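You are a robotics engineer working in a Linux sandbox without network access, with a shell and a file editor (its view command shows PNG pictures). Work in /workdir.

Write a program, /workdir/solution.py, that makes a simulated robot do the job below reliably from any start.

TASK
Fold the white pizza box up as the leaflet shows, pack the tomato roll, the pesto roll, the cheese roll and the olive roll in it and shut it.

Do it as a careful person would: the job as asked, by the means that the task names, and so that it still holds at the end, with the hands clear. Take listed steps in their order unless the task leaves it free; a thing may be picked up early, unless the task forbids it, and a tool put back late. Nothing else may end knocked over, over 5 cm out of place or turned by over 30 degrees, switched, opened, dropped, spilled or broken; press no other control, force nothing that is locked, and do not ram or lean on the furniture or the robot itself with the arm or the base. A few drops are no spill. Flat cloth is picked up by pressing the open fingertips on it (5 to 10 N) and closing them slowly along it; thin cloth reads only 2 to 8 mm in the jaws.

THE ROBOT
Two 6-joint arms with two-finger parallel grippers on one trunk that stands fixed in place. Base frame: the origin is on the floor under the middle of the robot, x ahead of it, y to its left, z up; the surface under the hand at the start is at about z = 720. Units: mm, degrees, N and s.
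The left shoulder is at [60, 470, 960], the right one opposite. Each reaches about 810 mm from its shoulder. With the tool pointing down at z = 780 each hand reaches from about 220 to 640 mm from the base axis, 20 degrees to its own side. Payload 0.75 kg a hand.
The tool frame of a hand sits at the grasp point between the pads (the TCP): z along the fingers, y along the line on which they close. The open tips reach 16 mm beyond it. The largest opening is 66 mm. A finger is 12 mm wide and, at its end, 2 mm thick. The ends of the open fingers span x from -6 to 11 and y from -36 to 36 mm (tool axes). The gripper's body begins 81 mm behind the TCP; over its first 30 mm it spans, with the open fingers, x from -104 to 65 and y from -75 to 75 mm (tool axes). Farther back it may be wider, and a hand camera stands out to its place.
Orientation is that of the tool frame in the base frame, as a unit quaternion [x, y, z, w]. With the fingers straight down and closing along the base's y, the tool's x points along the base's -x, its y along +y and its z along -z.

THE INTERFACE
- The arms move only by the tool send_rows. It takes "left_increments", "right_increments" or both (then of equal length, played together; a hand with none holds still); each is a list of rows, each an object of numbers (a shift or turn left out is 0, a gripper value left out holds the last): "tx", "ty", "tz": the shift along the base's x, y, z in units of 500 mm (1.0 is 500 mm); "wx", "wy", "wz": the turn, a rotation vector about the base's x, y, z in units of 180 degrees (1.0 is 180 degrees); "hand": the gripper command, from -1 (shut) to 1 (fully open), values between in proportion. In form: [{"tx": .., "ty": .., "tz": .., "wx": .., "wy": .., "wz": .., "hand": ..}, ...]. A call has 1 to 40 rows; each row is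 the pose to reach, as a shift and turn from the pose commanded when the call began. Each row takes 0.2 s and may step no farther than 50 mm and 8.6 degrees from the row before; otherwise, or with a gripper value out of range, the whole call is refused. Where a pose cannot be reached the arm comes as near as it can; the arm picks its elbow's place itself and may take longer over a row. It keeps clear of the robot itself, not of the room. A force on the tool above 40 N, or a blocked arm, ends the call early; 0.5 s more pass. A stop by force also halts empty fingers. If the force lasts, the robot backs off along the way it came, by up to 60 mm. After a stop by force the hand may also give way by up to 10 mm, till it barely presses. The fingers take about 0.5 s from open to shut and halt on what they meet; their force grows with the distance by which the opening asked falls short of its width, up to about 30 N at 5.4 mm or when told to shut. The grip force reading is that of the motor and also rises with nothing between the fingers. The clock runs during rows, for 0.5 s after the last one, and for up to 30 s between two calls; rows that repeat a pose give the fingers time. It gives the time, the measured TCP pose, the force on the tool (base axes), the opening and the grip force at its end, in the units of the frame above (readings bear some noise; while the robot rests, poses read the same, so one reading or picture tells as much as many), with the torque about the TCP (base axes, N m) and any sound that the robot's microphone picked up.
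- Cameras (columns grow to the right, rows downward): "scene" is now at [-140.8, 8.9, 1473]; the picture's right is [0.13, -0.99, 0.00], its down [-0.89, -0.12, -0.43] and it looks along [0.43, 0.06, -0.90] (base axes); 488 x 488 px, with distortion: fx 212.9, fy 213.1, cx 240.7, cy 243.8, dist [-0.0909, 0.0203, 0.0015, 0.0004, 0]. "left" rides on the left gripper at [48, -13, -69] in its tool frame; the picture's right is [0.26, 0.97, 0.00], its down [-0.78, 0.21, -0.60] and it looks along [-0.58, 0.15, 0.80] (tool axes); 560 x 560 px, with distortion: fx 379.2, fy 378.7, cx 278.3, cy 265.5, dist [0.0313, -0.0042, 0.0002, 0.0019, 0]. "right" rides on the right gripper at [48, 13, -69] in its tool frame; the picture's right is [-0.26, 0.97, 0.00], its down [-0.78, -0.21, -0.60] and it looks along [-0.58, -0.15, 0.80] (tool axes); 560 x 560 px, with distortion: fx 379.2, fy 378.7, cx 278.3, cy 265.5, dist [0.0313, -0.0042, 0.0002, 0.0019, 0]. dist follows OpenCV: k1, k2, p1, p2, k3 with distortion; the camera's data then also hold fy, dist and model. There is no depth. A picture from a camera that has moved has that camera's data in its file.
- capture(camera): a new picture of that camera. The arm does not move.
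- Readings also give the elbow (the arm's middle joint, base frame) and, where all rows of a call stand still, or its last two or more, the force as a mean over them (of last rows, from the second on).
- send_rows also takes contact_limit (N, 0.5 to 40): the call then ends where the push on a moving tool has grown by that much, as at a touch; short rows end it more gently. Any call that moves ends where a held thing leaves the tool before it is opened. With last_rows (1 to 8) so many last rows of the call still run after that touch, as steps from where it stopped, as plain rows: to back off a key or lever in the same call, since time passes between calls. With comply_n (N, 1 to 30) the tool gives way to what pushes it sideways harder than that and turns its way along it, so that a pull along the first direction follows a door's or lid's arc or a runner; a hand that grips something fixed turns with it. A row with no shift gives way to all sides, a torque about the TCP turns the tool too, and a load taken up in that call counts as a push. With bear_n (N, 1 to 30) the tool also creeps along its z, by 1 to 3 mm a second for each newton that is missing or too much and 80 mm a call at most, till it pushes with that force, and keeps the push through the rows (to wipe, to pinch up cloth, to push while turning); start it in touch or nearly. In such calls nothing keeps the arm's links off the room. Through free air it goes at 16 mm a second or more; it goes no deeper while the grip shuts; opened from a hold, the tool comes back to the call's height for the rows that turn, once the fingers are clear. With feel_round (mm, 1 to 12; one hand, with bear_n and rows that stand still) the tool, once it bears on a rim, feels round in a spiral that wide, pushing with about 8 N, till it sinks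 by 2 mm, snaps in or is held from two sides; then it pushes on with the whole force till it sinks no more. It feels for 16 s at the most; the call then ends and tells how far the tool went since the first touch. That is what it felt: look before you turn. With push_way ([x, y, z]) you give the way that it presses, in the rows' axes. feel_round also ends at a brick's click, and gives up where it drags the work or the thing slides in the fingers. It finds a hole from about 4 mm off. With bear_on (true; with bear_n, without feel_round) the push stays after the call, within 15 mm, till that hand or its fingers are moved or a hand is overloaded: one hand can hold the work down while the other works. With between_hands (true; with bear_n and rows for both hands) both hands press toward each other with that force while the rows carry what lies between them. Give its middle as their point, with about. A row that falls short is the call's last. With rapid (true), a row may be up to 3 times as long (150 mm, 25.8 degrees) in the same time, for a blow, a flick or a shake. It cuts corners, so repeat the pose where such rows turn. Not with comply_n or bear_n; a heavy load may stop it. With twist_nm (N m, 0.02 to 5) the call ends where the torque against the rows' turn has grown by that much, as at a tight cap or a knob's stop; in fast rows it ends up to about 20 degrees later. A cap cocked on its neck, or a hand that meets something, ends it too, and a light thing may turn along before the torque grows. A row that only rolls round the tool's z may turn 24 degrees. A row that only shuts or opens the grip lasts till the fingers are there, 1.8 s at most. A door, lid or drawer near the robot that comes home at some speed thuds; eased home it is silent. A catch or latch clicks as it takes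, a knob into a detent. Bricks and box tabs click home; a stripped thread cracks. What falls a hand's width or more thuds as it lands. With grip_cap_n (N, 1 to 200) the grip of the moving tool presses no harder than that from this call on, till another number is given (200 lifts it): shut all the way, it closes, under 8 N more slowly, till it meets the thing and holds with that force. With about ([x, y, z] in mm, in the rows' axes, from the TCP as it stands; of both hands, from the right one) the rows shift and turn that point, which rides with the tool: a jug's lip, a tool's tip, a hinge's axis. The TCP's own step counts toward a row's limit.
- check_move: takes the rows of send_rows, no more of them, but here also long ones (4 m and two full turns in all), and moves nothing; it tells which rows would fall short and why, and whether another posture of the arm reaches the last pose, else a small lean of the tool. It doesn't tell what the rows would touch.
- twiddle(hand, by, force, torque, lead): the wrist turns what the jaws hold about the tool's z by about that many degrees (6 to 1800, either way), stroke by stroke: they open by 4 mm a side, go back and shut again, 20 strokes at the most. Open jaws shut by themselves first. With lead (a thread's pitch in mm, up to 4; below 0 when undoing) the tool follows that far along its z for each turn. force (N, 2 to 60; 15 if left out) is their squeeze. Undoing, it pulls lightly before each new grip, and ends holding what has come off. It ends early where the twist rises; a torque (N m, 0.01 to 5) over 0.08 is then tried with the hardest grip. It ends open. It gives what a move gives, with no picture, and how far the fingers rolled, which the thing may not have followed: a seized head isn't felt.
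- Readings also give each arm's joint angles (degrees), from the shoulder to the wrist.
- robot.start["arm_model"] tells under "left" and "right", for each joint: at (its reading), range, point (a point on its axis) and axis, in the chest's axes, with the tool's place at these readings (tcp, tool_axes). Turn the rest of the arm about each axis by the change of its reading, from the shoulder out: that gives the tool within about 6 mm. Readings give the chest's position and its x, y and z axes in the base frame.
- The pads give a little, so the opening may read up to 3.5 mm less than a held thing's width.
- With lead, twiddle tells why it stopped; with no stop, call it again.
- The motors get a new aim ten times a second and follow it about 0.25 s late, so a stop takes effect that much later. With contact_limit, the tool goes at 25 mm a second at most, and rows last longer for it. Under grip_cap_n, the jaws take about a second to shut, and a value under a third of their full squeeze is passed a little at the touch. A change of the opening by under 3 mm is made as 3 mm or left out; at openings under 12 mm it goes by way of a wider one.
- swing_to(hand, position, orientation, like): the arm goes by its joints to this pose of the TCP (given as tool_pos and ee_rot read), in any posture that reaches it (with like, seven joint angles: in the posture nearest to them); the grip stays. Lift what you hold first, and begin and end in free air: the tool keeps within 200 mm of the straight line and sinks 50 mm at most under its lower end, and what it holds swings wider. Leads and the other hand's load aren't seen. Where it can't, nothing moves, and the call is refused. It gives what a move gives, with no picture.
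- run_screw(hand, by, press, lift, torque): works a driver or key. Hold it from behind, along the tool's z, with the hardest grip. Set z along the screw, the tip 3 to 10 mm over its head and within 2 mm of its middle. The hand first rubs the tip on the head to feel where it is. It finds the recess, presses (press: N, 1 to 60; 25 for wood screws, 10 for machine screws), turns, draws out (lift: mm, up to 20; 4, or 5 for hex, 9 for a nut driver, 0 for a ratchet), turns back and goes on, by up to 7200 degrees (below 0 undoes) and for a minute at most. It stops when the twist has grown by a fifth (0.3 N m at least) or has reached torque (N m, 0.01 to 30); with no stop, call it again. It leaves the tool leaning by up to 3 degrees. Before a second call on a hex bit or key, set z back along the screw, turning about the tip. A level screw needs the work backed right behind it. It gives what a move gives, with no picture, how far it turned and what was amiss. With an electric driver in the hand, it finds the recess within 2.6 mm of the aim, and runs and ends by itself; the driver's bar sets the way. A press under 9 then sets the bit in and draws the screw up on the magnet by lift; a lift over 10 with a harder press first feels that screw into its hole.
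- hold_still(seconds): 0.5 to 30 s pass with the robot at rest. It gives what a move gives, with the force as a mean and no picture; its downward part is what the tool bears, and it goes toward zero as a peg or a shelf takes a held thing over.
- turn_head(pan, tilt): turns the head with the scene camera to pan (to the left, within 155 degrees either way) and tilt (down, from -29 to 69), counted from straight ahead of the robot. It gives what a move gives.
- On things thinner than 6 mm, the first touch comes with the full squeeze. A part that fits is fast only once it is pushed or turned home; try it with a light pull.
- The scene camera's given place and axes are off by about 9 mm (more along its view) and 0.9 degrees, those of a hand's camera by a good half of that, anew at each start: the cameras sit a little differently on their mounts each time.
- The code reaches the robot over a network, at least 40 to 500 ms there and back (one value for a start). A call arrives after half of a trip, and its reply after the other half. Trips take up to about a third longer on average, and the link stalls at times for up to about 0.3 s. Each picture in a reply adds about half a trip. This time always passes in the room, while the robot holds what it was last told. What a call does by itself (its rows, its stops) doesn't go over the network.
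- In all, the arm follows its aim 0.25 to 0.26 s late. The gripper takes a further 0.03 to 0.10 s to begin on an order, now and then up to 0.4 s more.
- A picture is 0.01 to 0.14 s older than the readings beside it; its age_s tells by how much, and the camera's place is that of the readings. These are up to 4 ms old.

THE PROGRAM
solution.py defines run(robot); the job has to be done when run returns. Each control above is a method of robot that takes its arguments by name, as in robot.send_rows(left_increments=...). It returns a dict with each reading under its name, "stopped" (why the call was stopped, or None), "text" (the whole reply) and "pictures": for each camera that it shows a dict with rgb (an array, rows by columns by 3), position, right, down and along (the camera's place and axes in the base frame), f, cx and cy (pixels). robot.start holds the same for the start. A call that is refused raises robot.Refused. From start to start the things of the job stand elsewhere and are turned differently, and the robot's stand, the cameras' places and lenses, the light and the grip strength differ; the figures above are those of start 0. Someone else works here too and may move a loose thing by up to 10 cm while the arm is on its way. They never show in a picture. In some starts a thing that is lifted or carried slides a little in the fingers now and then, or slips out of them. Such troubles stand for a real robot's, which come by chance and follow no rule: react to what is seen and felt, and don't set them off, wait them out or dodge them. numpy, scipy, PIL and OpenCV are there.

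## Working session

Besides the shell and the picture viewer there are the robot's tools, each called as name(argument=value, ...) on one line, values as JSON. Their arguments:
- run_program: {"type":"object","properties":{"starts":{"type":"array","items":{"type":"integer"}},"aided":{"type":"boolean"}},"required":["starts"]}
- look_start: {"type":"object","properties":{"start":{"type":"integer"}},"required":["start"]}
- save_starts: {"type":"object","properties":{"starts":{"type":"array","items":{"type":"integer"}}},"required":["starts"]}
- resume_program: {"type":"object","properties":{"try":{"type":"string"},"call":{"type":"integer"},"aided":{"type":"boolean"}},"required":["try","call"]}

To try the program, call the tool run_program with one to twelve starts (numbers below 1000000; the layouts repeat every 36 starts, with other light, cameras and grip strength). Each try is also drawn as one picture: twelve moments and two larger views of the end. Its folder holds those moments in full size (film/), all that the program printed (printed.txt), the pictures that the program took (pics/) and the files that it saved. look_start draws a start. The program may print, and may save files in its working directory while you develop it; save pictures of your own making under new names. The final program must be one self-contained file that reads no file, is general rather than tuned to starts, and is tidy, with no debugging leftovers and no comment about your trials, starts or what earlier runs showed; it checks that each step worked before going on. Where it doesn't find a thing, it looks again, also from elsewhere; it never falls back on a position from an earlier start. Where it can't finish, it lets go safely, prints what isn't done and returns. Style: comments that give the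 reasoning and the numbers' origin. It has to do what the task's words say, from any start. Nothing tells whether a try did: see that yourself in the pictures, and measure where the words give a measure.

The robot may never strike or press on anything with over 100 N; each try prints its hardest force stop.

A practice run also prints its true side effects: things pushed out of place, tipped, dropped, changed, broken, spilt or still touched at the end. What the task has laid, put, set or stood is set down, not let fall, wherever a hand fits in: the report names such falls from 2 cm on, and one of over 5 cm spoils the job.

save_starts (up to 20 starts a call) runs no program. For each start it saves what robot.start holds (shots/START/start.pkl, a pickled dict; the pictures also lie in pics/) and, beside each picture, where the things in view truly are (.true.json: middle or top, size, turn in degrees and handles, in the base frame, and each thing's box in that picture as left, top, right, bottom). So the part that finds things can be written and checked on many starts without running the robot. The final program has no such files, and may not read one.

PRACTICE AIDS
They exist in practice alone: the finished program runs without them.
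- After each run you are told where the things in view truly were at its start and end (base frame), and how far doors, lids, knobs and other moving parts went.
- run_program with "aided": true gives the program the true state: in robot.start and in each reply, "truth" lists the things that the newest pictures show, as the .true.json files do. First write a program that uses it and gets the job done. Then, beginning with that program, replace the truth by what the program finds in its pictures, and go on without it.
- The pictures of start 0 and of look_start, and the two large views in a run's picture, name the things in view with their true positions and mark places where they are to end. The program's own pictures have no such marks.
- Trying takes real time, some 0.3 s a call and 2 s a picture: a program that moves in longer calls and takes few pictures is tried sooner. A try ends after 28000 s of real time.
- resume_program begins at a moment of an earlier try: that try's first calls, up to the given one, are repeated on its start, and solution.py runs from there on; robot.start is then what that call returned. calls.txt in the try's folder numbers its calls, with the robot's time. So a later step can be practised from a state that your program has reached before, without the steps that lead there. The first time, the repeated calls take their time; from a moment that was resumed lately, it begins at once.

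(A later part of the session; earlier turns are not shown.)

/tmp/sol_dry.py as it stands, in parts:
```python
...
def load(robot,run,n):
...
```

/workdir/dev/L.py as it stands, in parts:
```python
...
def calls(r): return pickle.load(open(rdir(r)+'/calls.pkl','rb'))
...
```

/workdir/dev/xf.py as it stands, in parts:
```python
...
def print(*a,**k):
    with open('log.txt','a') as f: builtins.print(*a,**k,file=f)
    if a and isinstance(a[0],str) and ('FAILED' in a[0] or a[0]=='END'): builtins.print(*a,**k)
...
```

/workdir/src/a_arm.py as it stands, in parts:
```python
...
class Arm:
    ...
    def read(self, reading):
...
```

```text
truly, parts that move: white pizza box left front ear turns from 90 (shut) to 0 (open) degrees: -0 at the start, -24.1 to 152.4 on the way, 89.6 at the end; white pizza box front wall turns from 90 (shut) to 0 (open) degrees: -0 at the start, -0.9 to 90.5 on the way, 89.5 at the end; white pizza box wall top turns from 90 (shut) to 0 (open) degrees: -0 at the start, -0.1 to 97.5 on the way, 80.2 at the end; white pizza box left side turns from 90 (shut) to 0 (open) degrees: 0 at the start, 0 to 146.3 on the way, 88.7 at the end; white pizza box inner wall turns from 90 (shut) to 0 (open) degrees: -0 at the start, -0.3 to 109.6 on the way, 98.8 at the end; white pizza box right front ear turns from 90 (shut) to 0 (open) degrees: -0 at the start, -25.4 to 150.1 on the way, 89.6 at the end; white pizza box left back ear turns from 90 (shut) to 0 (open) degrees: 0 at the start, -24.5 to 155.7 on the way, 88.6 at the end; white pizza box back wall turns from 90 (shut) to 0 (open) degrees: -0 at the start, -0.6 to 90.5 on the way, 50.4 at the end

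FAILED 734 GiveUp('the lid is not to be seen') ['shut:1901', 'g:1964', 'look:1103'] [424.0, 15.0] y0 L46 LF76 FWG88 NWG88

start 262: the program ran to its end; ended at 1308 s after 677 calls; force stops 1, the hardest at 45 N; side effects: cheese roll was let fall 4 cm into its place; picture: runs/122_start262/film.png
truly, at the start (base frame, mm): white pizza box middle [367.0, 192.0, 721.0], turned 19.0 degrees; tomato roll middle [368.0, -88.0, 742.0], turned 78.0 degrees; white pizza box inside top [366.0, 193.0, 723.0], turned 19.0 degrees; pesto roll middle [350.0, -176.0, 742.0], turned 158.0 degrees; cheese roll middle [462.0, -107.0, 742.0], turned -122.0 degrees; olive roll middle [444.0, -195.0, 742.0], turned -42.0 degrees; serving board middle [406.0, -142.0, 726.0], turned 78.0 degrees; white pizza box inner wall middle [425.0, 25.0, 721.0], turned to -0.0 degrees (shut 90.0, open 0.0); white pizza box left side middle [249.0, 151.0, 721.0], turned to 0.0 degrees (shut 90.0, open 0.0); white pizza box front wall middle [406.0, 79.0, 721.0], turned to -0.0 degrees (shut 90.0, open 0.0); white pizza box left front ear middle [289.0, 38.0, 721.0], turned to -0.0 degrees (shut 90.0, open 0.0); white pizza box wall top middle [416.0, 51.0, 721.0], turned to -0.0 degrees (shut 90.0, open 0.0); white pizza box back wall middle [328.0, 305.0, 721.0], turned to -0.0 degrees (shut 90.0, open 0.0); white pizza box left back ear middle [210.0, 264.0, 721.0], turned to 0.0 degrees (shut 90.0, open 0.0); white pizza box right side middle [485.0, 233.0, 721.0], turned to 0.0 degrees (shut 90.0, open 0.0); white pizza box right front ear middle [524.0, 119.0, 721.0], turned to -0.0 degrees (shut 90.0, open 0.0)
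truly, at the end (base frame, mm): white pizza box middle [411.0, 115.0, 721.0], turned 0.0 degrees; white pizza box back wall middle [412.0, 210.0, 747.0], turned to 87.6 degrees (shut 90.0, open 0.0); white pizza box lid middle [411.0, 122.0, 769.0], turned to 94.5 degrees (shut 90.0, open 0.0); white pizza box left lid wing middle [316.0, 120.0, 749.0], turned to 88.0 degrees (shut 90.0, open 0.0); serving board middle [415.0, -147.0, 726.0], turned 78.0 degrees; white pizza box left side middle [312.0, 116.0, 747.0], turned to 89.6 degrees (shut 90.0, open 0.0)
truly, parts that move: white pizza box inner wall turns from 90 (shut) to 0 (open) degrees: -0 at the start, -0 to 109.1 on the way, 92.9 at the end; white pizza box left side turns from 90 (shut) to 0 (open) degrees: 0 at the start, 0 to 145.3 on the way, 89.6 at the end; white pizza box front wall turns from 90 (shut) to 0 (open) degrees: -0 at the start, -3 to 90.5 on the way, 89.4 at the end; white pizza box left front ear turns from 90 (shut) to 0 (open) degrees: -0 at the start, -21.5 to 154.7 on the way, 89.6 at the end; white pizza box wall top turns from 90 (shut) to 0 (open) degrees: -0 at the start, -0.2 to 97.4 on the way, 86.3 at the end; white pizza box back wall turns from 90 (shut) to 0 (open) degrees: -0 at the start, -0.5 to 90.5 on the way, 87.6 at the end; white pizza box left back ear turns from 90 (shut) to 0 (open) degrees: 0 at the start, -10.5 to 154.5 on the way, 89.5 at the end; white pizza box right side turns from 90 (shut) to 0 (open) degrees: 0 at the start, 0 to 147.3 on the way, 89.6 at the end
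END [411.0, 115.0] y0 BW88 L94 FBE90 NS90 NWG88 NBE90

start 263: the program ran to its end; ended at 1553 s after 736 calls; force stops 1, the hardest at 44 N; side effects: none; picture: runs/122_start263/film.png
truly, at the start (base frame, mm): white pizza box middle [351.0, 229.0, 721.0], turned -4.0 degrees; tomato roll middle [358.0, -115.0, 742.0], turned 111.0 degrees; white pizza box inside top [351.0, 230.0, 723.0], turned -4.0 degrees; pesto roll middle [390.0, -199.0, 742.0], turned -169.0 degrees; cheese roll middle [448.0, -81.0, 742.0], turned -89.0 degrees; olive roll middle [480.0, -165.0, 742.0], turned -9.0 degrees; white pizza box front wall middle [343.0, 109.0, 721.0], turned to -0.0 degrees (shut 90.0, open 0.0); serving board middle [419.0, -140.0, 726.0], turned 111.0 degrees; white pizza box right side middle [475.0, 221.0, 721.0], turned to 0.0 degrees (shut 90.0, open 0.0); white pizza box wall top middle [341.0, 80.0, 721.0], turned to -0.0 degrees (shut 90.0, open 0.0); white pizza box right front ear middle [467.0, 101.0, 721.0], turned to -0.0 degrees (shut 90.0, open 0.0); white pizza box left side middle [226.0, 237.0, 721.0], turned to 0.0 degrees (shut 90.0, open 0.0); white pizza box back wall middle [359.0, 348.0, 721.0], turned to -0.0 degrees (shut 90.0, open 0.0); white pizza box inner wall middle [340.0, 52.0, 721.0], turned to -0.0 degrees (shut 90.0, open 0.0); white pizza box left front ear middle [219.0, 117.0, 721.0], turned to -0.0 degrees (shut 90.0, open 0.0); white pizza box right back ear middle [483.0, 340.0, 721.0], turned to 0.0 degrees (shut 90.0, open 0.0)
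truly, at the end (base frame, mm): white pizza box middle [417.0, 117.0, 721.0], turned -1.0 degrees; white pizza box back wall middle [419.0, 212.0, 747.0], turned to 87.6 degrees (shut 90.0, open 0.0); white pizza box lid middle [417.0, 124.0, 769.0], turned to 94.5 degrees (shut 90.0, open 0.0); white pizza box left lid wing middle [322.0, 123.0, 749.0], turned to 88.0 degrees (shut 90.0, open 0.0); white pizza box left side middle [318.0, 119.0, 747.0], turned to 89.8 degrees (shut 90.0, open 0.0)
truly, parts that move: white pizza box front wall turns from 90 (shut) to 0 (open) degrees: -0 at the start, -1.3 to 90.5 on the way, 89.5 at the end; white pizza box right side turns from 90 (shut) to 0 (open) degrees: 0 at the start, 0 to 148.9 on the way, 89.9 at the end; white pizza box wall top turns from 90 (shut) to 0 (open) degrees: -0 at the start, -0.1 to 97.4 on the way, 84.2 at the end; white pizza box right front ear turns from 90 (shut) to 0 (open) degrees: -0 at the start, -31.5 to 150.2 on the way, 89.6 at the end; white pizza box left side turns from 90 (shut) to 0 (open) degrees: 0 at the start, 0 to 148.1 on the way, 89.8 at the end; white pizza box back wall turns from 90 (shut) to 0 (open) degrees: -0 at the start, -0.6 to 90.5 on the way, 87.6 at the end; white pizza box inner wall turns from 90 (shut) to 0 (open) degrees: -0 at the start, -0 to 109.3 on the way, 95 at the end; white pizza box left front ear turns from 90 (shut) to 0 (open) degrees: -0 at the start, -28 to 153.8 on the way, 89.6 at the end
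END [417.0, 117.0] y-1 BW88 L94 FBE90 NS90 NWG88 NBE90
```

```bash
cd /workdir; for s in 252 253 254 255 256 257 258 259 260 261 262 263; do echo == $s; sed -n '/^DROP/,/== pack/p' runs/122_start$s/log.txt | sed 's/[0-9]*board \[[^;]*;//g; s/[0-9]*lookr \[[^;]*;/L/g; s/\.0//g' | cut -c1-230; done; for s in 254 259 261; do echo == $s; sed -n '/== pack/,$p' runs/122_start$s/log.txt | cut -c1-600; done
```

```text
== 252
DROP 498 v=-94 [('tom', [457, 55, 733], 0), ('pes', [381, 61, 733], 0), ('che', [446, -138, 730], 180), ('oli', [332, -311, 742], 0)]
 move_roll(F22) L  move_roll(F30) L  move_roll(F27) L
== pack ck551 t1321 
== 253
DROP 518 v=-67 [('tom', [457, 56, 733], 0), ('pes', [379, 59, 733], 0), ('che', [419, 9, 733], 180), ('oli', [426, -207, 742], 0)]
 move_roll(F23) L move_roll(F33) L  move_roll(F26) L
== pack ck559 t1175 
== 254
DROP 694 v=-80 [('tom', [462, 46, 733], 0), ('pes', [384, 48, 733], 0), ('che', [458, -22, 733], 0), ('oli', [382, -18, 733], 180)]
 move_roll(F19) L move_roll(F27) L
== pack ck716 t1474 
== 255
DROP 501 v=-62 [('tom', [405, -41, 733], 0), ('pes', [291, -329, 742], 0), ('che', [368, -223, 742], 0), ('oli', [386, -311, 742], 0)]
 move_roll(F16) L move_roll(F30) L  move_roll(F26) L  move_roll(F29) L  move_roll(F25) L
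== pack ck580 t1211 
== 256
DROP 465 v=-62 [('tom', [425, -44, 733], 0), ('pes', [425, -349, 742], 0), ('che', [375, -227, 742], 0), ('oli', [459, -260, 742], 0)]
 move_roll(F16) L move_roll(F27) L  move_roll(F27) L  move_roll(F24) L  move_roll(F23) L
== pack ck544 t1100 
== 257
DROP 540 v=-97 [('tom', [456, 61, 733], 0), ('pes', [374, 59, 733], 0), ('che', [473, -149, 730], 180), ('oli', [467, -296, 742], 0)]
 move_roll(F22) L  move_roll(F29) L  move_roll(F27) L
== pack ck583 t1244 
== 258
DROP 468 v=-88 [('tom', [405, 0, 733], 180), ('pes', [335, -297, 742], 0), ('che', [428, -204, 742], 0), ('oli', [431, -294, 742], 0)]
 move_roll(F16) L L L  move_roll(F27) L  move_roll(F28) L  move_roll(F26) L
== pack ck542 t1097 
== 259
DROP 597 v=-68 [('tom', [459, 56, 733], 0), ('pes', [381, 59, 733], 0), ('che', [459, -13, 733], 0), ('oli', [377, 1, 733], 180)]
 move_roll(F22) L move_roll(F29) L
== pack ck619 t1256 
== 260
DROP 522 v=-106 [('tom', [459, 56, 733], 0), ('pes', [381, 58, 733], 0), ('che', [458, -142, 730], 180), ('oli', [352, -312, 742], 0)]
 move_roll(F21) L  move_roll(F30) L  move_roll(F26) L
== pack ck565 t1092 
== 261
DROP 633 v=-84 [('tom', [463, 57, 733], 0), ('pes', [383, 62, 733], 0), ('che', [463, -10, 733], 0), ('oli', [394, -15, 733], 180)]
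 move_roll(F21) L move_roll(F29) L
== pack ck655 t1297 
== 262
DROP 510 v=-65 [('tom', [451, 51, 733], 0), ('pes', [372, 55, 733], 0), ('che', [451, -3, 733], 180), ('oli', [435, -327, 742], 0)]
 move_roll(F21) L move_roll(F27) L  move_roll(F22) L
== pack ck551 t1057 
== 263
DROP 557 v=-75 [('tom', [417, -3, 733], 180), ('pes', [369, -339, 742], 0), ('che', [436, -226, 742], 0), ('oli', [461, -313, 742], 0)]
 move_roll(F15) L move_roll(F27) L  move_roll(F25) L  move_roll(F26) L  move_roll(F23) L
== pack ck636 t1322 
== 254
== pack ck716 t1474 
 718lookl [-2  8  1] BW32/32 L-2/-1 LF78/nan;
ABORT 2 743
 close_lid(F19) 751lookl [2 8 1] L53/49 BW48/nan LF71/76; 756lookl [-1  9  1] BW49/51 L51/49 LF71/76; close_lid(F20) 798lookl [2 7 1] L80/81 BW86/nan LF81/26; drag_box 813lookl [-1  4  1]; 817lookl [ 4 25  1] BW89/36 L95/43 LF-6/23; close_lid(F20) survey_box survey_box survey_box
FAILED 884 GiveUp('the lid is not to be seen') ['shut:1901', 'g:1964', 'look:1103'] [402.0, -113.0] y-19 WT89 IW90 LF54 NWG90
== 259
== pack ck619 t1256 
 621lookl [-1  5 -1] BW35/nan L-1/-0 LF79/76;
ABORT 2 646
 close_lid(F19) 654lookl [-1  3  0] L54/49 BW48/nan LF70/76; 656lookl [-1  3  0] BW48/nan L54/49 LF70/76; close_lid(F30) 696lookl [-1  5  0] L47/48 BW51/nan LF75/76; 700lookr [-2 -4  1]; 706lookl [-1  0  0]; 710lookl [-1  4  0] BW54/nan L43/nan LF84/76; close_lid(F27) 750lookl [-3  2  0] L50/50 BW52/nan LF73/76; 753lookl [-2  0  0]; 760lookl [-1  4  1]; 763lookl [-2  1  0]; 766lookl [-3  1  0]; 773lookl [-1  4  1];
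FAILED 773 GiveUp('the box does not slide') ['shut:1892', 'slide:1206'] [425.0, -46.0] y-5 FW89 WT86 IW93 BW46 FS89 FFE90 FBE92 NS89 NFE90 NBE93
== 261
== pack ck655 t1297 
 657lookl [-12  -1  -1] BW34/33 L-2/-1 LF78/nan;
ABORT 2 682
 close_lid(F21)
FAILED 734 GiveUp('the lid is not to be seen') ['shut:1901', 'g:1964', 'look:1103'] [424.0, 15.0] y0 L46 LF76 FWG88 NWG88
```

```bash
cd /workdir && bash dev/stat 122; cat dev/tr6.py; sed -n '1,/== fold_lid/p' runs/122_start254/log.txt | cut -c1-700;  sed -n '/== start_inner/,/== fold_lid/p' runs/122_start261/log.txt | cut -c1-700
```

```text
t252:  e e e e R LF13 ll WG87 WG92 m m m m m C C WG88 WG88 
t253:  e e e e R LF14 ll WG87 WG90 m m m m m C C C 
t254:  e e e e R LF12 ll WG87 WG90 m m m m m C C C survey_box survey_box survey_box WG90 
t255:  e e e e R LF7 LF16 ll WG87 WG87 m m m m m C C 
t256:  e e e e R LF15 ll WG87 WG91 LF76 m m m m m C C WG88 WG88 
t257:  e e e e R LF13 ll WG87 WG91 LF77 m m m m m C C WG88 
t258:  e e e e R LF10 ll WG88 WG91 LF79 m m m m C C 
t259:  e e e e R LF14 ll WG87 WG90 m m m m m C C C FS89 e 
t260:  e e e e R LF13 ll WG85 WG89 LF78 m m m m m C C WG88 WG88 
t261:  e e e e R LF-1 LF2 LF15 ll WG88 WG89 LF78 m m m m m C WG88 WG88 
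t262:  e e e e R LF13 ll WG87 WG91 LF78 m m m m m C C WG88 
t263:  e e e e R LF3 LF16 ll WG87 WG90 LF76 m m m m m C C WG88 
exec(open('/workdir/dev/L.py').read())
run,a,b=sys.argv[1],int(sys.argv[2]),int(sys.argv[3])
CK={int(f.split('_')[-1][:-4]):f for f in glob.glob(rdir(run)+'/ck_*.pkl')}
def ck(n): return pickle.load(open(CK[max([k for k in CK if k<=n] or [min(CK)])],'rb'))
S={v:k for k,v in TRUE.items()}
for n,k,f,stack,r,T in calls(run):
    if a<=n<=b and k!='capture':
        o=[]; c=ck(n); spot=c['box'][0]
        for side in ('left','right'):
            arm=Arm.__new__(Arm); arm.side=side; arm.errors=c[side]['errors']; arm.read(r); o+=[((arm.tip()-place(spot,[0,0,0]))@rz(spot[2])).round(),(np.array(r[side+'_contact_force'])@rz(spot[2])).round(),f'g{arm.gap:.0f}']
        print(n,[x for x in stack if x not in('send','play','go')][-1],*o,T.get('',[0,'??',0])[1][:2],T.get('',[0,0,0])[2],*[''.join(w[0] for w in S.get(k,k).split()).upper()+f'{t[0]:.0f}' for k,t in T.items() if t[0] is not None and k in sys.argv[4:]],'CLICK'*r['text'].count('click'))
 survey_box survey_board 20cal [-0.   0.3 -0.1 -0.5  2.2 -1.2] [359.4 169.1  -3.1]; 35cal [-0.1  0.1 -0.2  3.  -1.9  0.6] [364.4 174.3  -2.1]; edge 230.0;
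== get_ready ck37 t71 
 39board [ 337. -224.   32.] [335.0, -227.0]; 41board [ 338. -224.   32.] [335.0, -227.0]; drag_board(F12) 55board [ 380. -288.   32.] [375.0, -291.0];
== make_room ck56 t101 
 58lookl [-2  6  1]; drag_box 69lookl [-4  6  1]; nip(F34 max7) 85lookl [-3  6  1] FS7/7; drag_box 96lookl [-4  6  1]; nip(F33 max40) 112lookl [-3  7  1] FS17/18; sweep(F25 max148) 136lookl [-2  6  1] FS88/88 FFE-15/-13 FBE-13/-13; carry_by_side(F26) 148lookl [-3  7  1]; nip(F30 max5) 164lookl [-4  8  1] NS1/0; nip(F29 max5) 180lookl [-3  7  1] NS1/0; nip(F28 max5) 196lookl [-4  8  1] NS1/0; nip(F31 max5) 212lookl [-4  7  1] NS1/0; nip(F32 max5) 228lookl [-3  7  1] NS1/0; carry_by_side(F30) 238lookl [-3  7  1]; nip(F28 max5) 254lookl [-4  7  1] NS1/0; nip(F30 max5) 270lookl [-4  7  1] NS1/0; nip(F37 max5) 286lookl [-4  8  1] NS5/5; carry_by_side(F30) 296lookl [-4  7  1];  ! 309 ['fold', 'nip
 nip(F37 max39) 312lookl [-3  8  1] NS16/17; carry_by_side(F28) 322lookl [-3  7  1]; sweep(F25 max145) 345lookl [-2  9  1] NS87/87 NFE-9/-9 NBE-9/-9;
== raise_sides ck347 t674 
 carry_by_side(F24) 357lookl [-2  7  1]; bend(F23 max155) 374lookl [-4  7  1] NFE88/88 NS87/87; bend(F17 max158) 385lookl [-2  8  1] NBE89/88 NS86/86; bend(F19 max151) 404lookl [-4  8  1] FFE88/88 FS87/87; bend(F19 max157) 416lookl [-4  8  1] FBE88/87 FS86/86;
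== turn_in_ears ck418 t853 
 nip(F33 max2) 434lookl [-5  7  1] IW0/2; nip(F33 max31) 450lookl [-5  7  1] IW9/12; nip(F31 max43) 466lookl [-3  7  1] IW17/19;
== start_inner_wall ck466 t943 
 carry_by_side(F27) 476lookl [-2  7  1]; 484lookr [-1  7  1];  ! 499 ['roll_front', 'trace'] stopped in row 6 (right hand): the held thing left the tool; []
  ! 500 ['roll_front', 'trace'] stopped in row 3 (right hand): the held thing left the tool; []
 roll_front(F26) seat_front 522lookl [-1  8  1] FW88/90 IW96/101;  ! 528 ['land', 'touch_down']  ['heard: click, click']
 536lookl [-1  8  1];
== lock_front ck536 t1088 
 nip(F30 max34) 552lookl [-1  7  2] LF12/nan; 559lookl [-2  8  1]; lift_lid(F23 max0) 569lookl [-1  8  1] BW34/34 L-1/nan LF12/nan;
== raise_back ck569 t1166 
 572lookl [-1  6  1]; bend(F16 max150) 584lookl [ 1 11  1] FWG87/nan BW35/nan; 587lookl [-1  9  1]; bend(F20 max152) 598lookl [-1  9  1] NWG90/nan BW34/34; 601lookl [-1  7  1]; 603lookl [ 0 11  1] LF-2/-3 BW33/nan; bend(F21 max130) 614lookl [-3 10  1] LF79/76;
== fold_lid_flaps ck618 t1305 
== start_inner_wall ck349 t687 
 carry_by_side(F28) 359lookl [-9 -2 -1]; 367lookr [-8 -3  0];  ! 383 ['lock_front', 'roll_front'] stopped in row 2 (right hand): the held thing left the tool; []
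 roll_front(F33)  ! 395 ['seat_front', 'rock']  ['heard: click, click']
 seat_front 404lookl [-9  0  0]; 416lookl [-9  0 -1]; 428lookl [-9  0 -1]; 440lookl [-9  0 -1];
== lock_front ck440 t869 
 nip(F32 max6) 456lookl [-10  -2   0] LF-1/nan; nip(F31 max6) 472lookl [-9 -1  0] LF2/nan; 479lookl [-10  -1  -1];  ! 492 ['fold', 'nip'] stopped in row 2 (left hand): the force on the tool passed i []
 nip(F35 max38) 495lookl [-9 -1 -1] LF15/nan; 498lookl [-11  -3  -1]; lift_lid(F26 max0) 508lookl [-10  -1  -1] BW36/34 L-2/nan LF15/nan;
== raise_back ck508 t1008 
 511lookl [-11  -1  -1]; bend(F17 max149) 523lookl [-8  3 -1] FWG88/nan BW37/nan; 526lookl [-9 -1 -2]; bend(F21 max152) 537lookl [-11  -3  -1] NWG89/nan BW36/34; 540lookl [-11  -2  -1]; 542lookl [-9  0 -1] LF-3/-3 BW35/nan; bend(F23 max129) 553lookl [-13   0  -1] LF78/nan;
== fold_lid_flaps ck557 t1140 
```

```bash
cd /workdir && python3 dev/tr6.py 122:261 405 424 'wall top' 'front wall' | cut -d']' -f3- | cut -c1-110;  echo; python3 dev/tr6.py 122:254 757 792 'lid' 'back wall' 'lid flap' | cut -c1-170; echo;  python3 dev/tr6.py 122:259 657 690 'lid' 'back wall' 'lid flap' 'left lid wing' 'right lid wing' | cut -c1-170
```

```text
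 g66 [ -50. -549.  281.] [11.  3.  1.] g66 [399.0, 79.0] 0.0 
 g66 [ -0. -89. 122.] [-16. -23.  -1.] g60 [399.0, 79.0] 0.0 WT80 FW90 
 g66 [  3. -80.  78.] [-15. -23.   2.] g60 [399.0, 79.0] 0.0 WT80 FW90 
 g66 [  1. -81.  60.] [4. 7. 5.] g60 [399.0, 79.0] 0.0 WT80 FW90 
 g66 [  0. -83.  50.] [4. 5. 5.] g60 [399.0, 79.0] 0.0 WT80 FW90 
 g66 [ -1. -85.  44.] [-13. -19.   7.] g60 [399.0, 79.0] 0.0 WT80 FW90 
 g66 [ -2. -82. 103.] [-2. -3. -8.] g60 [399.0, 78.0] 0.0 WT80 FW90 
 g66 [ -2. -82. 103.] [-2. -4. -8.] g60 [399.0, 78.0] 0.0 WT80 FW90 
 g66 [ -54. -550.  283.] [12. -0.  5.] g66 [399.0, 78.0] 0.0 
 g66 [ -54. -551.  283.] [13. -1.  3.] g66 [399.0, 78.0] 0.0 WT80 FW90 
 g66 [ -52. -550.  283.] [12. -1.  4.] g66 [399.0, 78.0] 0.0 
 g66 [  1. -87. 122.] [-16. -25.  -2.] g60 [399.0, 78.0] 0.0 WT80 FW90 
 g66 [  4. -81.  79.] [-17. -23.   3.] g60 [399.0, 78.0] 0.0 WT80 FW90 
 g66 [  4. -82.  61.] [5. 5. 6.] g60 [399.0, 78.0] 0.0 WT80 FW90 
 g66 [  2. -84.  50.] [-1. -2.  4.] g60 [399.0, 78.0] 0.0 WT80 FW90 
 g66 [  1. -84.  44.] [5. 8. 5.] g60 [399.0, 78.0] 0.0 WT80 FW90 
 g66 [  2. -83. 105.] [-1. -3. -8.] g60 [399.0, 78.0] 0.0 WT80 FW90 

757 travel [-148.  154.  253.] [  9. -14.   3.] g66 [  6. -79. 127.] [-10.  -8.   4.] g40 [421.0, 1.0] -2.0 LF76 L49 
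759 land [-148.  154.  253.] [ 10. -15.   3.] g66 [  7. -80.  81.] [-0. -1.  5.] g40 [421.0, 1.0] -2.0 LF76 
760 touch_down [-148.  154.  253.] [ 10. -16.   3.] g66 [  1. -83.  65.] [2. 2. 4.] g40 [421.0, 1.0] -2.0 LF76 
761 touch_down [-148.  154.  253.] [ 10. -15.   3.] g66 [ -2. -85.  59.] [4. 3. 8.] g40 [421.0, 1.0] -2.0 LF76 
762 touch_down [-148.  154.  253.] [  9. -15.   3.] g66 [ -2. -85.  59.] [ 8.  6. 10.] g40 [421.0, 1.0] -2.0 LF76 
763 travel [  2. 203. 221.] [2. 0. 7.] g0 [ -2. -85.  59.] [ 8.  7. 11.] g40 [421.0, 1.0] -2.0 LF76 L49 
764 close_lid [  0. 170.  89.] [-11.   5.   7.] g0 [ -2. -85.  59.] [ 8.  6. 10.] g40 [421.0, 1.0] -2.0 L49 BW51 
765 trace [22. 84. 72.] [-5. 17. 18.] g62 [  1. -91.  58.] [ 5. -4. 14.] g40 [434.0, -11.0] -9.0 BW75 L56 
766 close_lid [17. 77. 70.] [-3.  8. 14.] g63 [  -1. -129.   81.] [ 9.  8. -9.] g40 [429.0, -15.0] -9.0 BW77 L56 
767 lower [14. 71. 68.] [-2.  5. 12.] g60 [  -1. -129.   81.] [11.  8. -9.] g40 [426.0, -19.0] -9.0 BW78 L56 LF76 
768 lower [14. 68. 66.] [-10.  14.  21.] g61 [  -1. -129.   81.] [ 10.   7. -10.] g40 [426.0, -19.0] -9.0 BW80 L57 LF76 
769 lower [14. 65. 65.] [-12.  14.  22.] g61 [  -1. -129.   81.] [10.  8. -9.] g40 [426.0, -20.0] -9.0 BW82 L57 LF76 
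770 lower [13. 64. 64.] [-9. 10. 19.] g61 [  -1. -129.   81.] [  9.   8. -10.] g40 [426.0, -20.0] -9.0 BW83 L58 LF76 
771 close_lid [12. 64. 60.] [-5.  5. 17.] g61 [  -1. -118.  109.] [-1. -1. -8.] g40 [426.0, -20.0] -9.0 BW85 LF76 L59 
772 close_lid [ 7. 69. 43.] [3. 1. 6.] g60 [  6. -87.  95.] [-11. -16.  10.] g40 [430.0, -11.0] -6.0 BW86 LF75 L81 
773 lower [ 7. 69. 43.] [3. 1. 6.] g60 [  6. -87.  95.] [-11. -16.   9.] g40 [430.0, -11.0] -6.0 BW86 LF75 L81 
774 lower [ 4. 70. 50.] [ 13.  -9. -11.] g60 [  7. -84.  95.] [ 3. -4. 13.] g40 [430.0, -8.0] -6.0 LF74 BW86 L81 
775 lower [-0. 71. 48.] [ 1. -1. -9.] g60 [  7. -83.  95.] [-1. -4. 18.] g40 [430.0, -7.0] -6.0 LF74 BW86 L81 
776 lower [ 0. 72. 48.] [-1.  1. -9.] g60 [  8. -82.  94.] [-2. -5. 22.] g40 [431.0, -6.0] -6.0 LF74 BW86 L81 
777 lower [-0. 72. 48.] [ -1.   1. -10.] g60 [  9. -81.  94.] [-6. -7. 25.] g40 [431.0, -5.0] -6.0 LF73 BW86 L81 
778 lower [ 0. 72. 49.] [-10.   8.   2.] g57 [  3. -87.  68.] [2. 0. 8.] g40 [431.0, -4.0] -6.0 LF41 BW88 L88 
779 lower [ 1. 72. 48.] [-12.  10.   4.] g57 [  3. -87.  68.] [-1. -2.  4.] g40 [431.0, -4.0] -6.0 LF40 BW88 L88 
780 lower [ 2. 72. 46.] [-13.   9.   4.] g57 [  3. -88.  67.] [ 9.  5. -1.] g40 [431.0, -4.0] -6.0 LF40 BW88 L88 
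781 close_lid [ 2. 72. 46.] [-12.  10.   4.] g57 [   1. -109.   71.] [ 9.  8. -9.] g40 [431.0, -4.0] -6.0 LF60 BW87 L85 
782 lower [ 2. 71. 47.] [-11.  11.   5.] g57 [   0. -109.   71.] [10.  9. -9.] g40 [431.0, -4.0] -6.0 LF61 BW88 L84 
783 lower [ 2. 70. 47.] [-13.  11.   5.] g57 [   0. -109.   71.] [10.  9. -9.] g40 [431.0, -4.0] -6.0 LF61 BW89 L84 
784 lower [ 2. 69. 47.] [-13.  13.   7.] g57 [   0. -109.   71.] [ 11.   8. -10.] g40 [431.0, -4.0] -6.0 LF61 BW90 L83 
785 close_lid [ 2. 69. 46.] [-13.  11.   7.] g57 [ -0. -70.  74.] [-10.  -8.   6.] g40 [431.0, -4.0] -6.0 LF53 BW90 L85 
786 close_lid [ 1. 69. 44.] [-10.  10.   5.] g57 [  2. -66.  66.] [-8. -7. 12.] g40 [431.0, -4.0] -6.0 LF30 BW90 L87 
787 close_lid [ 1. 70. 44.] [-10.   9.   5.] g57 [  2. -66.  61.] [-1. -2. 14.] g40 [431.0, -4.0] -6.0 LF3 BW90 L89 
788 wait [ 1. 70. 44.] [-10.   9.   4.] g57 [  2. -66.  61.] [-1. -3. 14.] g40 [431.0, -4.0] -6.0 LF2 BW90 L89 
789 rise [  1.  69. 153.] [ 0. -1. -9.] g57 [  2. -66.  61.] [-1. -2. 14.] g40 [431.0, -4.0] -6.0 LF2 L89 
790 travel [-89. 458. 282.] [13. -1.  0.] g66 [  2. -66.  61.] [-1. -2. 13.] g40 [431.0, -4.0] -6.0 LF2 L89 
791 close_lid [-89. 458. 282.] [12. -2.  0.] g66 [  -1. -144.  114.] [11.  7. -8.] g40 [431.0, -4.0] -6.0 LF26 L81 
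792 travel [-89. 458. 282.] [12. -1.  1.] g66 [ -80. -481.  285.] [12.  1.  2.] g66 [431.0, -4.0] -6.0 LF26 

657 travel [-151.  151.  253.] [  9. -14.   3.] g66 [  7. -81. 125.] [4. 3. 5.] g40 [419.0, 16.0] -1.0 NW88 LF76 FW88 
659 land [-151.  151.  253.] [ 10. -13.   2.] g66 [  7. -82.  83.] [4. 2. 6.] g40 [419.0, 16.0] -1.0 NW88 LF76 
660 touch_down [-151.  151.  253.] [  9. -13.   3.] g66 [  2. -85.  65.] [4. 2. 5.] g40 [419.0, 16.0] -1.0 NW88 LF76 
661 touch_down [-151.  151.  253.] [  9. -13.   3.] g66 [ -2. -87.  58.] [4. 3. 5.] g40 [419.0, 15.0] -1.0 NW88 LF76 
662 touch_down [-151.  151.  253.] [  9. -13.   3.] g66 [ -2. -87.  57.] [-1.  1. 11.] g40 [419.0, 15.0] -1.0 NW88 LF76 
663 travel [ -5. 200. 219.] [ 2. -1.  5.] g0 [ -2. -87.  57.] [-1.  1. 11.] g40 [419.0, 15.0] -1.0 LF76 L49 NW88 
664 close_lid [ -4. 169.  89.] [-10.   5.   5.] g0 [ -2. -87.  57.] [ 0.  1. 11.] g40 [419.0, 15.0] -1.0 L49 BW51 FW88 NW88 
665 trace [16. 87. 74.] [-13.  27.  24.] g62 [  2. -95.  51.] [ 4. -5. 13.] g40 [431.0, -4.0] -5.0 L59 BW66 NW88 
666 close_lid [ 4. 75. 63.] [-2.  4. 10.] g62 [  -1. -129.   80.] [12.  9. -8.] g40 [422.0, -25.0] -5.0 BW67 L58 NW87 
667 lower [ 3. 69. 61.] [ 3. -1.  6.] g62 [  -1. -129.   80.] [11.  8. -9.] g40 [422.0, -31.0] -4.0 BW67 L58 LF76 
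668 lower [ 3. 70. 59.] [-9. 11. 13.] g60 [  -1. -129.   80.] [12.  9. -9.] g40 [422.0, -32.0] -4.0 BW67 L58 LF76 
669 lower [ 4. 69. 57.] [-10.  12.  14.] g60 [  -1. -129.   80.] [11.  8. -9.] g40 [422.0, -35.0] -4.0 BW67 L58 LF76 
670 lower [ 4. 68. 57.] [-10.  12.  16.] g60 [  -1. -129.   80.] [11.  8. -9.] g40 [422.0, -36.0] -4.0 BW67 L58 LF76 
671 close_lid [ 4. 68. 57.] [-8. 10. 17.] g60 [  -1. -118.  110.] [-3. -2. -9.] g40 [422.0, -37.0] -4.0 BW67 L58 LF76 
672 close_lid [ 4. 68. 57.] [-7. 10. 17.] g60 [ -3. -82.  90.] [-11. -10.   5.] g40 [422.0, -37.0] -4.0 BW67 L58 LF76 
673 lower [ 5. 67. 57.] [-11.  12.  19.] g60 [ -3. -81.  90.] [-10.  -9.   6.] g40 [422.0, -37.0] -4.0 BW68 L58 LF76 
674 lower [ 6. 66. 57.] [-10.  12.  20.] g60 [ -2. -84.  84.] [1. 1. 4.] g40 [423.0, -38.0] -4.0 BW68 L57 LF76 
675 lower [ 6. 65. 58.] [-8. 13. 21.] g60 [ -2. -85.  78.] [4. 3. 5.] g40 [423.0, -39.0] -4.0 BW69 L57 LF76 
676 lower [ 6. 64. 58.] [-9. 13. 22.] g60 [ -2. -86.  73.] [3. 3. 4.] g40 [424.0, -39.0] -4.0 BW69 L57 LF76 
677 lower [ 7. 67. 55.] [-10.  13.  17.] g58 [ -2. -86.  67.] [3. 1. 4.] g40 [424.0, -39.0] -4.0 BW70 L57 LF76 
678 lower [ 8. 66. 56.] [-13.  14.  20.] g58 [ -2. -87.  62.] [-1. -1.  6.] g40 [424.0, -40.0] -4.0 BW70 L57 
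679 lower [ 8. 66. 57.] [-14.  15.  21.] g58 [ -2. -87.  62.] [ 6.  5. -1.] g40 [424.0, -40.0] -5.0 BW71 L57 LF76 
680 lower [ 8. 65. 57.] [-10.  13.  23.] g58 [ -2. -88.  61.] [ 7.  6. -4.] g40 [424.0, -40.0] -5.0 BW71 L57 
681 close_lid [ 8. 64. 57.] [-9. 11. 20.] g58 [   0. -109.   71.] [12.  9. -9.] g40 [424.0, -41.0] -5.0 BW72 L56 LF76 
682 lower [ 8. 64. 58.] [-13.  16.  22.] g58 [  -0. -109.   71.] [12. 10. -9.] g40 [424.0, -41.0] -5.0 BW72 L56 LF76 
683 lower [ 9. 65. 56.] [-12.  13.  20.] g55 [  -0. -109.   71.] [12.  9. -8.] g40 [424.0, -41.0] -5.0 BW72 L56 LF76 
684 lower [ 9. 65. 57.] [-13.  15.  21.] g55 [  -1. -110.   71.] [11. 10. -9.] g40 [424.0, -41.0] -5.0 BW73 L56 LF76 
685 close_lid [ 9. 64. 57.] [-11.  12.  20.] g55 [ -2. -71.  73.] [-11. -11.   5.] g40 [424.0, -41.0] -5.0 BW74 L56 LF83 NW84 
686 close_lid [ 9. 63. 57.] [-9. 12. 21.] g55 [ -1. -68.  61.] [-6. -7.  8.] g40 [424.0, -41.0] -5.0 BW75 L56 LF105 
687 close_lid [ 9. 63. 56.] [-8. 10. 20.] g55 [ -4. -72.  48.] [-5. -3.  5.] g40 [424.0, -41.0] -5.0 BW75 L56 
688 wait [ 9. 63. 56.] [-7. 10. 19.] g55 [ -4. -72.  47.] [-3. -4.  5.] g40 [424.0, -41.0] -5.0 BW75 L56 
689 rise [  9.  64. 166.] [-1. -1. -9.] g55 [ -4. -72.  47.] [-3. -4.  6.] g40 [424.0, -41.0] -5.0 L56 LF114 NW84 
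690 travel [-90. 449. 284.] [12.  0.  2.] g66 [ -4. -72.  47.] [-3. -2.  5.] g40 [424.0, -41.0] -5.0 L56 LF113 NW84 
```

```bash
cd /workdir && cat > /tmp/a2.py <<'E'
import glob,re,collections
H=collections.Counter(); P=collections.defaultdict(list)
for f in sorted(glob.glob('/workdir/runs/1[12]*/log.txt')):
    if int(f.split('/')[-2][:3])<117: continue
    s=re.sub(r'  ! \d+ .*\n','',open(f).read()); seq=collections.defaultdict(list)
    for m in re.finditer(r'nip\(F(\d+) max\d+\).*?(\d+)lookl \[[^\]]*\] (\w\w)(-?\d+)/',s): seq[m[3]].append((int(m[1]),int(m[4]),int(m[2])))
    o=''
    for k,v in seq.items():
        H[k,len(v)]+=1
        for i,x in enumerate(v): P[i].append(i==len(v)-1)
        if len(v)>2: o+=f' {k}:'+','.join(f'{a}' for F,a,n in v)
    if o: print(f.split('/')[-2],o)
print(sorted(H.items())); print({i:(sum(v),len(v)) for i,v in P.items()})
E
python3 /tmp/a2.py; python3 dev/tr6.py 122:254 149 162 'left side' | sed 's/g66 \[[^]]*\] \[[^]]*\] g66/g66/' | cut -c1-140;  python3 dev/tr6.py 122:254 297 310 'left side' | cut -c1-140; sed -n '/class Rig/,/def route/p' src/a_arm.py
```

```text
117_start146  FS:0,6,17 IW:1,9,16
119_start2019  FS:-1,0,1,10 NS:1,5,16 IW:1,7,13
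119_start2028  IW:2,9,16
119_start2031  IW:2,10,16
119_start2046  IW:8,10,16
119_start2049  IW:1,10,16
120_start2017  IW:7,9,16
120_start2020  IW:7,9,15
120_start2032  IW:0,9,15
121_start233  FS:0,9,18
121_start235  FS:3,9,21
121_start236  FS:0,9,20
121_start244  IW:0,9,17
121_start245  FS:-1,-1,2,10
121_start251  FS:0,2,14
122_start254  NS:1,1,1,1,1,1,1,5,16 IW:0,9,17
122_start257  FS:0,7,18
122_start259  FS:-1,5,18
122_start261  IW:-1,-2,6,13 LF:-1,2,15
122_start263  IW:1,10,17
[(('FS', 1), 24), (('FS', 2), 25), (('FS', 3), 7), (('FS', 4), 2), (('IW', 2), 43), (('IW', 3), 12), (('IW', 4), 1), (('LF', 1), 41), (('LF', 2), 13), (('LF', 3), 1), (('NS', 1), 28), (('NS', 2), 28), (('NS', 3), 1), (('NS', 9), 1)]
{0: (93, 227), 1: (109, 134), 2: (21, 25), 3: (3, 4), 4: (0, 1), 5: (0, 1), 6: (0, 1), 7: (0, 1), 8: (1, 1)}
149 travel [-113.   -9.   73.] [ 7. -7. -7.] g66 [447.0, 222.0] -1.0 NS0 
151 land [-111.   -8.   27.] [-2. -0.  5.] g66 [447.0, 222.0] -1.0 NS0 
152 touch_down [-117.   -2.   10.] [ 2. -3.  7.] g66 [447.0, 222.0] -1.0 NS0 
153 touch_down [-120.    1.    2.] [ 2. -2. 11.] g66 [447.0, 222.0] -1.0 NS0 
154 touch_down [-120.    1.    1.] [ 5. -5. 24.] g66 [447.0, 222.0] -1.0 NS0 
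155 nip [-121.    2.    2.] [11. -9. 26.] g65 [-112. -699.  282.] [ 4.  0. -4.] g66 [447.0, 222.0] -1.0 NS0 
156 nip [-122.    2.    1.] [-5.  7. 19.] g66 [447.0, 222.0] -1.0 NS0 
157 nip [-120.    2.    1.] [-6.  7. 19.] g60 [-112. -699.  282.] [ 3. -1. -5.] g66 [446.0, 222.0] -1.0 NS0 
158 nip [-120.    2.    3.] [-5.  7. 19.] g60 [-112. -699.  282.] [ 4.  0. -3.] g66 [446.0, 222.0] -1.0 NS5 
159 nip [-114.    2.   14.] [-15.   9.  25.] g45 [-112. -699.  282.] [ 4.  0. -4.] g66 [446.0, 222.0] -1.0 NS0 
160 wait [-114.    2.   14.] [-14.   8.  24.] g45 [-112. -699.  282.] [ 4. -0. -4.] g66 [446.0, 221.0] -1.0 NS0 
161 nip [-114.   -1.   19.] [ 14. -10. -10.] g58 [-112. -699.  282.] [ 4.  0. -4.] g66 [450.0, 220.0] -1.0 NS0 
162 nip [-116.   -1.   90.] [ -2.   0. -10.] g58 [-112. -699.  282.] [ 5.  0. -3.] g66 [450.0, 220.0] -1.0 NS0 
297 travel [-112.   -9.   73.] [ 11. -11.  -6.] g66 [-111. -700.  283.] [ 5. -0. -4.] g66 [449.0, 222.0] -1.0 NS5 
299 land [-112.   -8.   29.] [ 1. -3.  6.] g66 [-111. -700.  283.] [ 5. -0. -4.] g66 [449.0, 222.0] -1.0 NS5 
300 touch_down [-119.   -2.   10.] [ 2. -3.  6.] g66 [-111. -700.  283.] [ 5. -0. -3.] g66 [449.0, 222.0] -1.0 NS5 
301 touch_down [-123.    1.    2.] [ 2. -2. 10.] g66 [-111. -700.  283.] [ 4.  0. -3.] g66 [449.0, 222.0] -1.0 NS5 
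302 touch_down [-122.    1.    2.] [ 4. -7. 31.] g65 [-111. -700.  283.] [ 5.  0. -4.] g66 [449.0, 222.0] -1.0 NS5 
303 nip [-123.    1.    2.] [11. -9. 27.] g65 [-111. -700.  283.] [ 4.  1. -4.] g66 [449.0, 222.0] -1.0 NS5 
304 nip [-124.    2.    1.] [-6.  5. 21.] g66 [-111. -700.  283.] [ 5.  0. -3.] g66 [449.0, 222.0] -1.0 NS5 
305 nip [-122.    2.    1.] [-6.  6. 21.] g58 [-111. -700.  283.] [ 5. -1. -3.] g66 [447.0, 222.0] -1.0 NS5 
306 nip [-122.    2.    3.] [-3.  4. 18.] g58 [-111. -700.  283.] [ 5.  0. -3.] g66 [447.0, 222.0] -1.0 NS8 
307 nip [-119.    2.   16.] [-20.  10.  29.] g51 [-111. -700.  283.] [ 5. -0. -4.] g66 [447.0, 222.0] -1.0 NS39 
308 wait [-120.    2.   15.] [-19.   9.  30.] g50 [-111. -700.  283.] [ 5.  0. -4.] g66 [448.0, 222.0] -1.0 NS38 
309 nip [-121.    2.   17.] [ 1. -0.  2.] g53 [-111. -700.  283.] [ 2. -0.  2.] g66 [448.0, 222.0] -1.0 NS17 
310 nip [-123.    3.   83.] [-0. -1. -9.] g61 [-111. -700.  283.] [2. 0. 2.] g66 [449.0, 222.0] -1.0 NS17 
class Rig:
    """Both arms. A waypoint is (pose, opening, push)."""

    def __init__(self, robot):
        self.robot, self.clicks = robot, 0
        self.left, self.right = self.arms = Arm('left', robot.start), Arm('right', robot.start)
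        self.left.other, self.right.other = self.right, self.left

    def take_in(self, reply):
        for arm in self.arms:
            arm.read(reply)
        self.clicks += sum(heard.count('click') for heard in re.findall('heard:.*', reply['text']))

    def send(self, paths, **options):
        """Play {arm: waypoints}; gives the reply and, if cut short, the waypoint it was at."""
        orders = {arm: [(arm.command(pose, push), opening) for pose, opening, push in path]
                  for arm, path in paths.items()}
        last = {arm: arm.commanded for arm in paths}
        rows, waypoint_of_row = {arm: [] for arm in paths}, []
        for i in range(len(next(iter(paths.values())))):
            # A row may step 50 mm and 8.6 degrees.
            n = max(len(line(last[arm], orders[arm][i][0], 48, 8.3)) for arm in paths)
            waypoint_of_row += [i] * n
            for arm in paths:
                (position, axes), opening = orders[arm][i]
                shift, spin = position - last[arm][0], rotvec(axes @ last[arm][1].T)
                rows[arm] += [(last[arm][0] + shift * k / n, turn(spin * k / n) @ last[arm][1], opening)
                              for k in range(1, n + 1)]
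                last[arm] = position, axes
        done = 0
        while done < len(waypoint_of_row):
            steps = {arm: np.array([[*(position - arm.commanded[0]) / 500,
                                     *rotvec(axes @ arm.commanded[1].T) / 180, 2 * opening / WIDE - 1]
                                    for position, axes, opening in rows[arm][done:done + 40]])
                     for arm in paths}
            # A call ends before its turn comes near half a circle, where the rotation vector jumps.
            n = min(np.r_[np.linalg.norm(s[:, 3:6], axis=1) > 0.94, True].argmax() for s in steps.values())
            keys = ('tx', 'ty', 'tz', 'wx', 'wy', 'wz', 'hand')
            reply = self.robot.send_rows(**options, **{
                arm.side + '_increments': [dict(zip(keys, row)) for row in steps[arm][:n].tolist()]
                for arm in paths})
            for arm in paths:
                arm.commanded = rows[arm][done + n - 1][:2]
            self.take_in(reply)
            if reply['stopped'] or 'approached as far' in reply['text']:
                for arm in self.arms if reply['stopped'] else paths:
                    arm.halt()
                row = re.search(r'row (\d+)', reply['stopped'] or '')
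                return reply, waypoint_of_row[done + min(n, int(row[1]) if row else n) - 1]
            done += n
        return reply, None

    def play(self, paths, free=False, carrying=False, **options):
        """Follow {arm: waypoints}; free says that the way leads through free air."""
        n = max(map(len, paths.values()))
        paths = {arm: path + path[-1:] * (n - len(path)) for arm, path in paths.items()}
        before = {arm: arm.q.copy() for arm in paths}
        # A stop also takes the push off the other hand, which then has to press again.
        holding = {arm: (arm.goal, arm.opening, arm.push) for arm in self.arms
                   if arm not in paths and arm.push.any()}
        for _ in range(12):
            for arm, path in paths.items():
                arm.goal, arm.opening, arm.push = path[-1]
            reply, reached = self.send(paths, **options)
            if reached is None:
                break
            free = False
            if carrying or 'held thing left' not in (reply['stopped'] or ''):
                for arm in paths:
                    arm.push = NO_PUSH
                if holding:
                    self.play({arm: [waypoint] * 2 for arm, waypoint in holding.items()})
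                break
            # Card that gives way between the fingers counts as lost too; the fold goes on.
            paths = {arm: path[reached:] for arm, path in paths.items()}
            n = len(next(iter(paths.values())))
            paths.update({arm: [waypoint] * n for arm, waypoint in holding.items()})
        if free:
            for arm in paths:
                arm.learn(before[arm])
        return reply

    def go(self, arm, *poses, opening=None, push=NO_PUSH, mm=15, degrees=7, rest=0, **options):
        """Straight lines through the poses, in rows of so many mm, then rest rows at the end."""
        opening, path = arm.opening if opening is None else opening, []
        for start, end in zip((arm.goal,) + poses, poses):
            path += [(pose, opening, np.array(push, float)) for pose in line(start, end, mm, degrees)]
        return self.play({arm: path + path[-1:] * rest}, **options)

    def trace(self, arm, waypoints, mm=6, degrees=5):
        """Straight lines through the waypoints, with the opening changing evenly on the way."""
        path, start, gap = [], arm.goal, arm.opening
        for end, opening, push in waypoints:
            poses = line(start, end, mm, degrees)
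            gaps = np.linspace(gap, opening, len(poses) + 1)[1:]
            path += [(pose, g, push) for pose, g in zip(poses, gaps)]
            start, gap = end, opening
        return self.play({arm: path})

    def grip(self, arm, opening, cap=200, rest=2, **options):
        return self.go(arm, arm.goal, opening=opening, rest=rest, grip_cap_n=cap, **options)

    def wait(self, seconds):
        self.take_in(self.robot.hold_still(seconds=seconds))

    def route(self, arm, pose, obstacles):
```

```bash
cd /workdir && cat > /tmp/a2.py <<'E'
exec(open('/workdir/dev/L.py').read())
import collections
rows=[]
for r in sorted(glob.glob('/workdir/runs/12[12]_*')+glob.glob('/workdir/runs/117_*')):
    C=pickle.load(open(r+'/calls.pkl','rb')); o=''
    for i,c in enumerate(C):
        if c[1]=='hold_still' and 'nip' in c[3]:
            ks=[k for k in('left side','right side') if k in c[5] and k in C[i-3][5] and C[i-3][5][k][0]<1.5 and C[i-2][5].get(k,[0])[0]>1]
            if ks: k=ks[0]; o+=f" | {k[0]} a{C[i-2][5][k][0]:.0f}>{c[5][k][0]:.0f} g{C[i-3][4]['left_opening']:.0f}>{c[4]['left_opening']:.0f} G{C[i-2][4]['left_grasp_force']:.0f}>{c[4]['left_grasp_force']:.0f}"
    print(r[-3:],o[:150])
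E
python3 /tmp/a2.py; sed -n '/    def choose/,/^class Rig/p' src/a_arm.py
```

```text
146  | r a5>0 g60>44 G8>0 | r a5>6 g60>47 G7>0 | l a5>7 g59>44 G9>0
147  | r a5>3 g62>46 G8>0 | l a5>35 g56>50 G9>11
150  | r a5>13 g60>43 G8>0 | l a5>9 g59>54 G7>0
152  | r a6>9 g62>46 G10>0 | l a5>9 g59>53 G6>0
157  | r a5>5 g61>45 G6>0 | l a5>11 g61>46 G8>0
160  | r a5>9 g60>45 G9>0 | l a6>16 g62>46 G8>0
162  | r a5>13 g61>48 G8>0 | l a5>8 g61>57 G6>0
163  | r a6>2 g60>45 G5>0 | l a5>10 g60>45 G7>0
165  | r a5>12 g61>42 G6>0 | l a5>12 g60>54 G7>0
166  | r a5>13 g60>45 G8>0 | l a6>11 g62>57 G8>0
233  | r a5>0 g61>44 G6>0 | r a5>9 g61>43 G6>0 | l a6>6 g59>43 G7>0
235  | r a6>4 g61>44 G8>0 | l a6>13 g60>57 G6>0
236  | r a4>0 g61>45 G8>0 | r a6>9 g59>44 G8>0 | l a5>8 g60>58 G8>0
238  | r a5>9 g59>46 G9>0 | l a5>10 g61>44 G9>0
239  | r a5>9 g59>44 G6>0 | l a5>9 g60>46 G8>0
241  | r a5>12 g60>45 G9>0 | l a5>10 g60>55 G9>0
243  | r a5>11 g60>46 G7>0 | l a6>9 g61>54 G8>0
244  | r a5>10 g60>44 G5>0 | l a5>12 g60>51 G8>0
245  | r a5>0 g60>44 G6>0 | r a6>0 g58>45 G6>0 | r a5>3 g62>45 G6>0 | l a6>11 g60>47 G7>0
247  | r a6>10 g61>48 G8>0 | l a5>11 g60>51 G8>0
250  | r a6>12 g59>47 G10>0 | l a6>13 g61>56 G10>0
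251  | r a5>0 g63>45 G7>0 | r a5>2 g63>44 G6>0 | l a6>5 g58>45 G7>0
252  | r a5>13 g60>45 G6>0 | l a5>11 g60>54 G7>0
253  | r a5>10 g59>45 G8>0 | l a5>10 g61>53 G8>0
254  | r a5>7 g61>45 G6>0 | l a5>0 g60>45 G8>0 | l a5>0 g60>44 G6>0 | l a5>0 g60>44 G9>0 | l a5>0 g58>44 G9>0 | l a5>0 g60>44 G6>0 | l a5>0 g58>44 G5>0 | 
255  | r a5>1 g62>45 G5>0 | l a6>37 g60>52 G7>13
256  | r a6>14 g60>45 G6>0 | l a5>38 g60>54 G7>12
257  | r a5>0 g60>44 G6>0 | r a5>8 g61>44 G7>0 | l a6>11 g60>57 G6>0
258  | r a5>13 g61>46 G8>0 | l a5>8 g60>54 G8>0
259  | r a6>0 g62>45 G7>0 | r a6>4 g61>44 G5>0 | l a5>11 g61>44 G9>0
260  | r a5>14 g62>48 G7>0 | l a6>12 g59>52 G6>0
261  | r a5>8 g62>44 G5>0 | l a6>10 g59>45 G9>0
262  | r a5>10 g58>44 G6>0 | l a5>10 g60>56 G7>0
263  | r a6>9 g60>44 G7>0 | l a5>9 g62>46 G6>0
    def choose(self, options, poses_of, cost=lambda option: 0):
        """The way of doing a move that is least awkward and costs least."""
        options = list(options)
        marks = [self.strain(poses_of(option)) + cost(option) for option in options]
        if min(marks) == np.inf:
            raise GiveUp(f'the {self.side} hand cannot reach {poses_of(options[0])[0][0].round()}')
        return options[int(np.argmin(marks))]


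class Rig:
```

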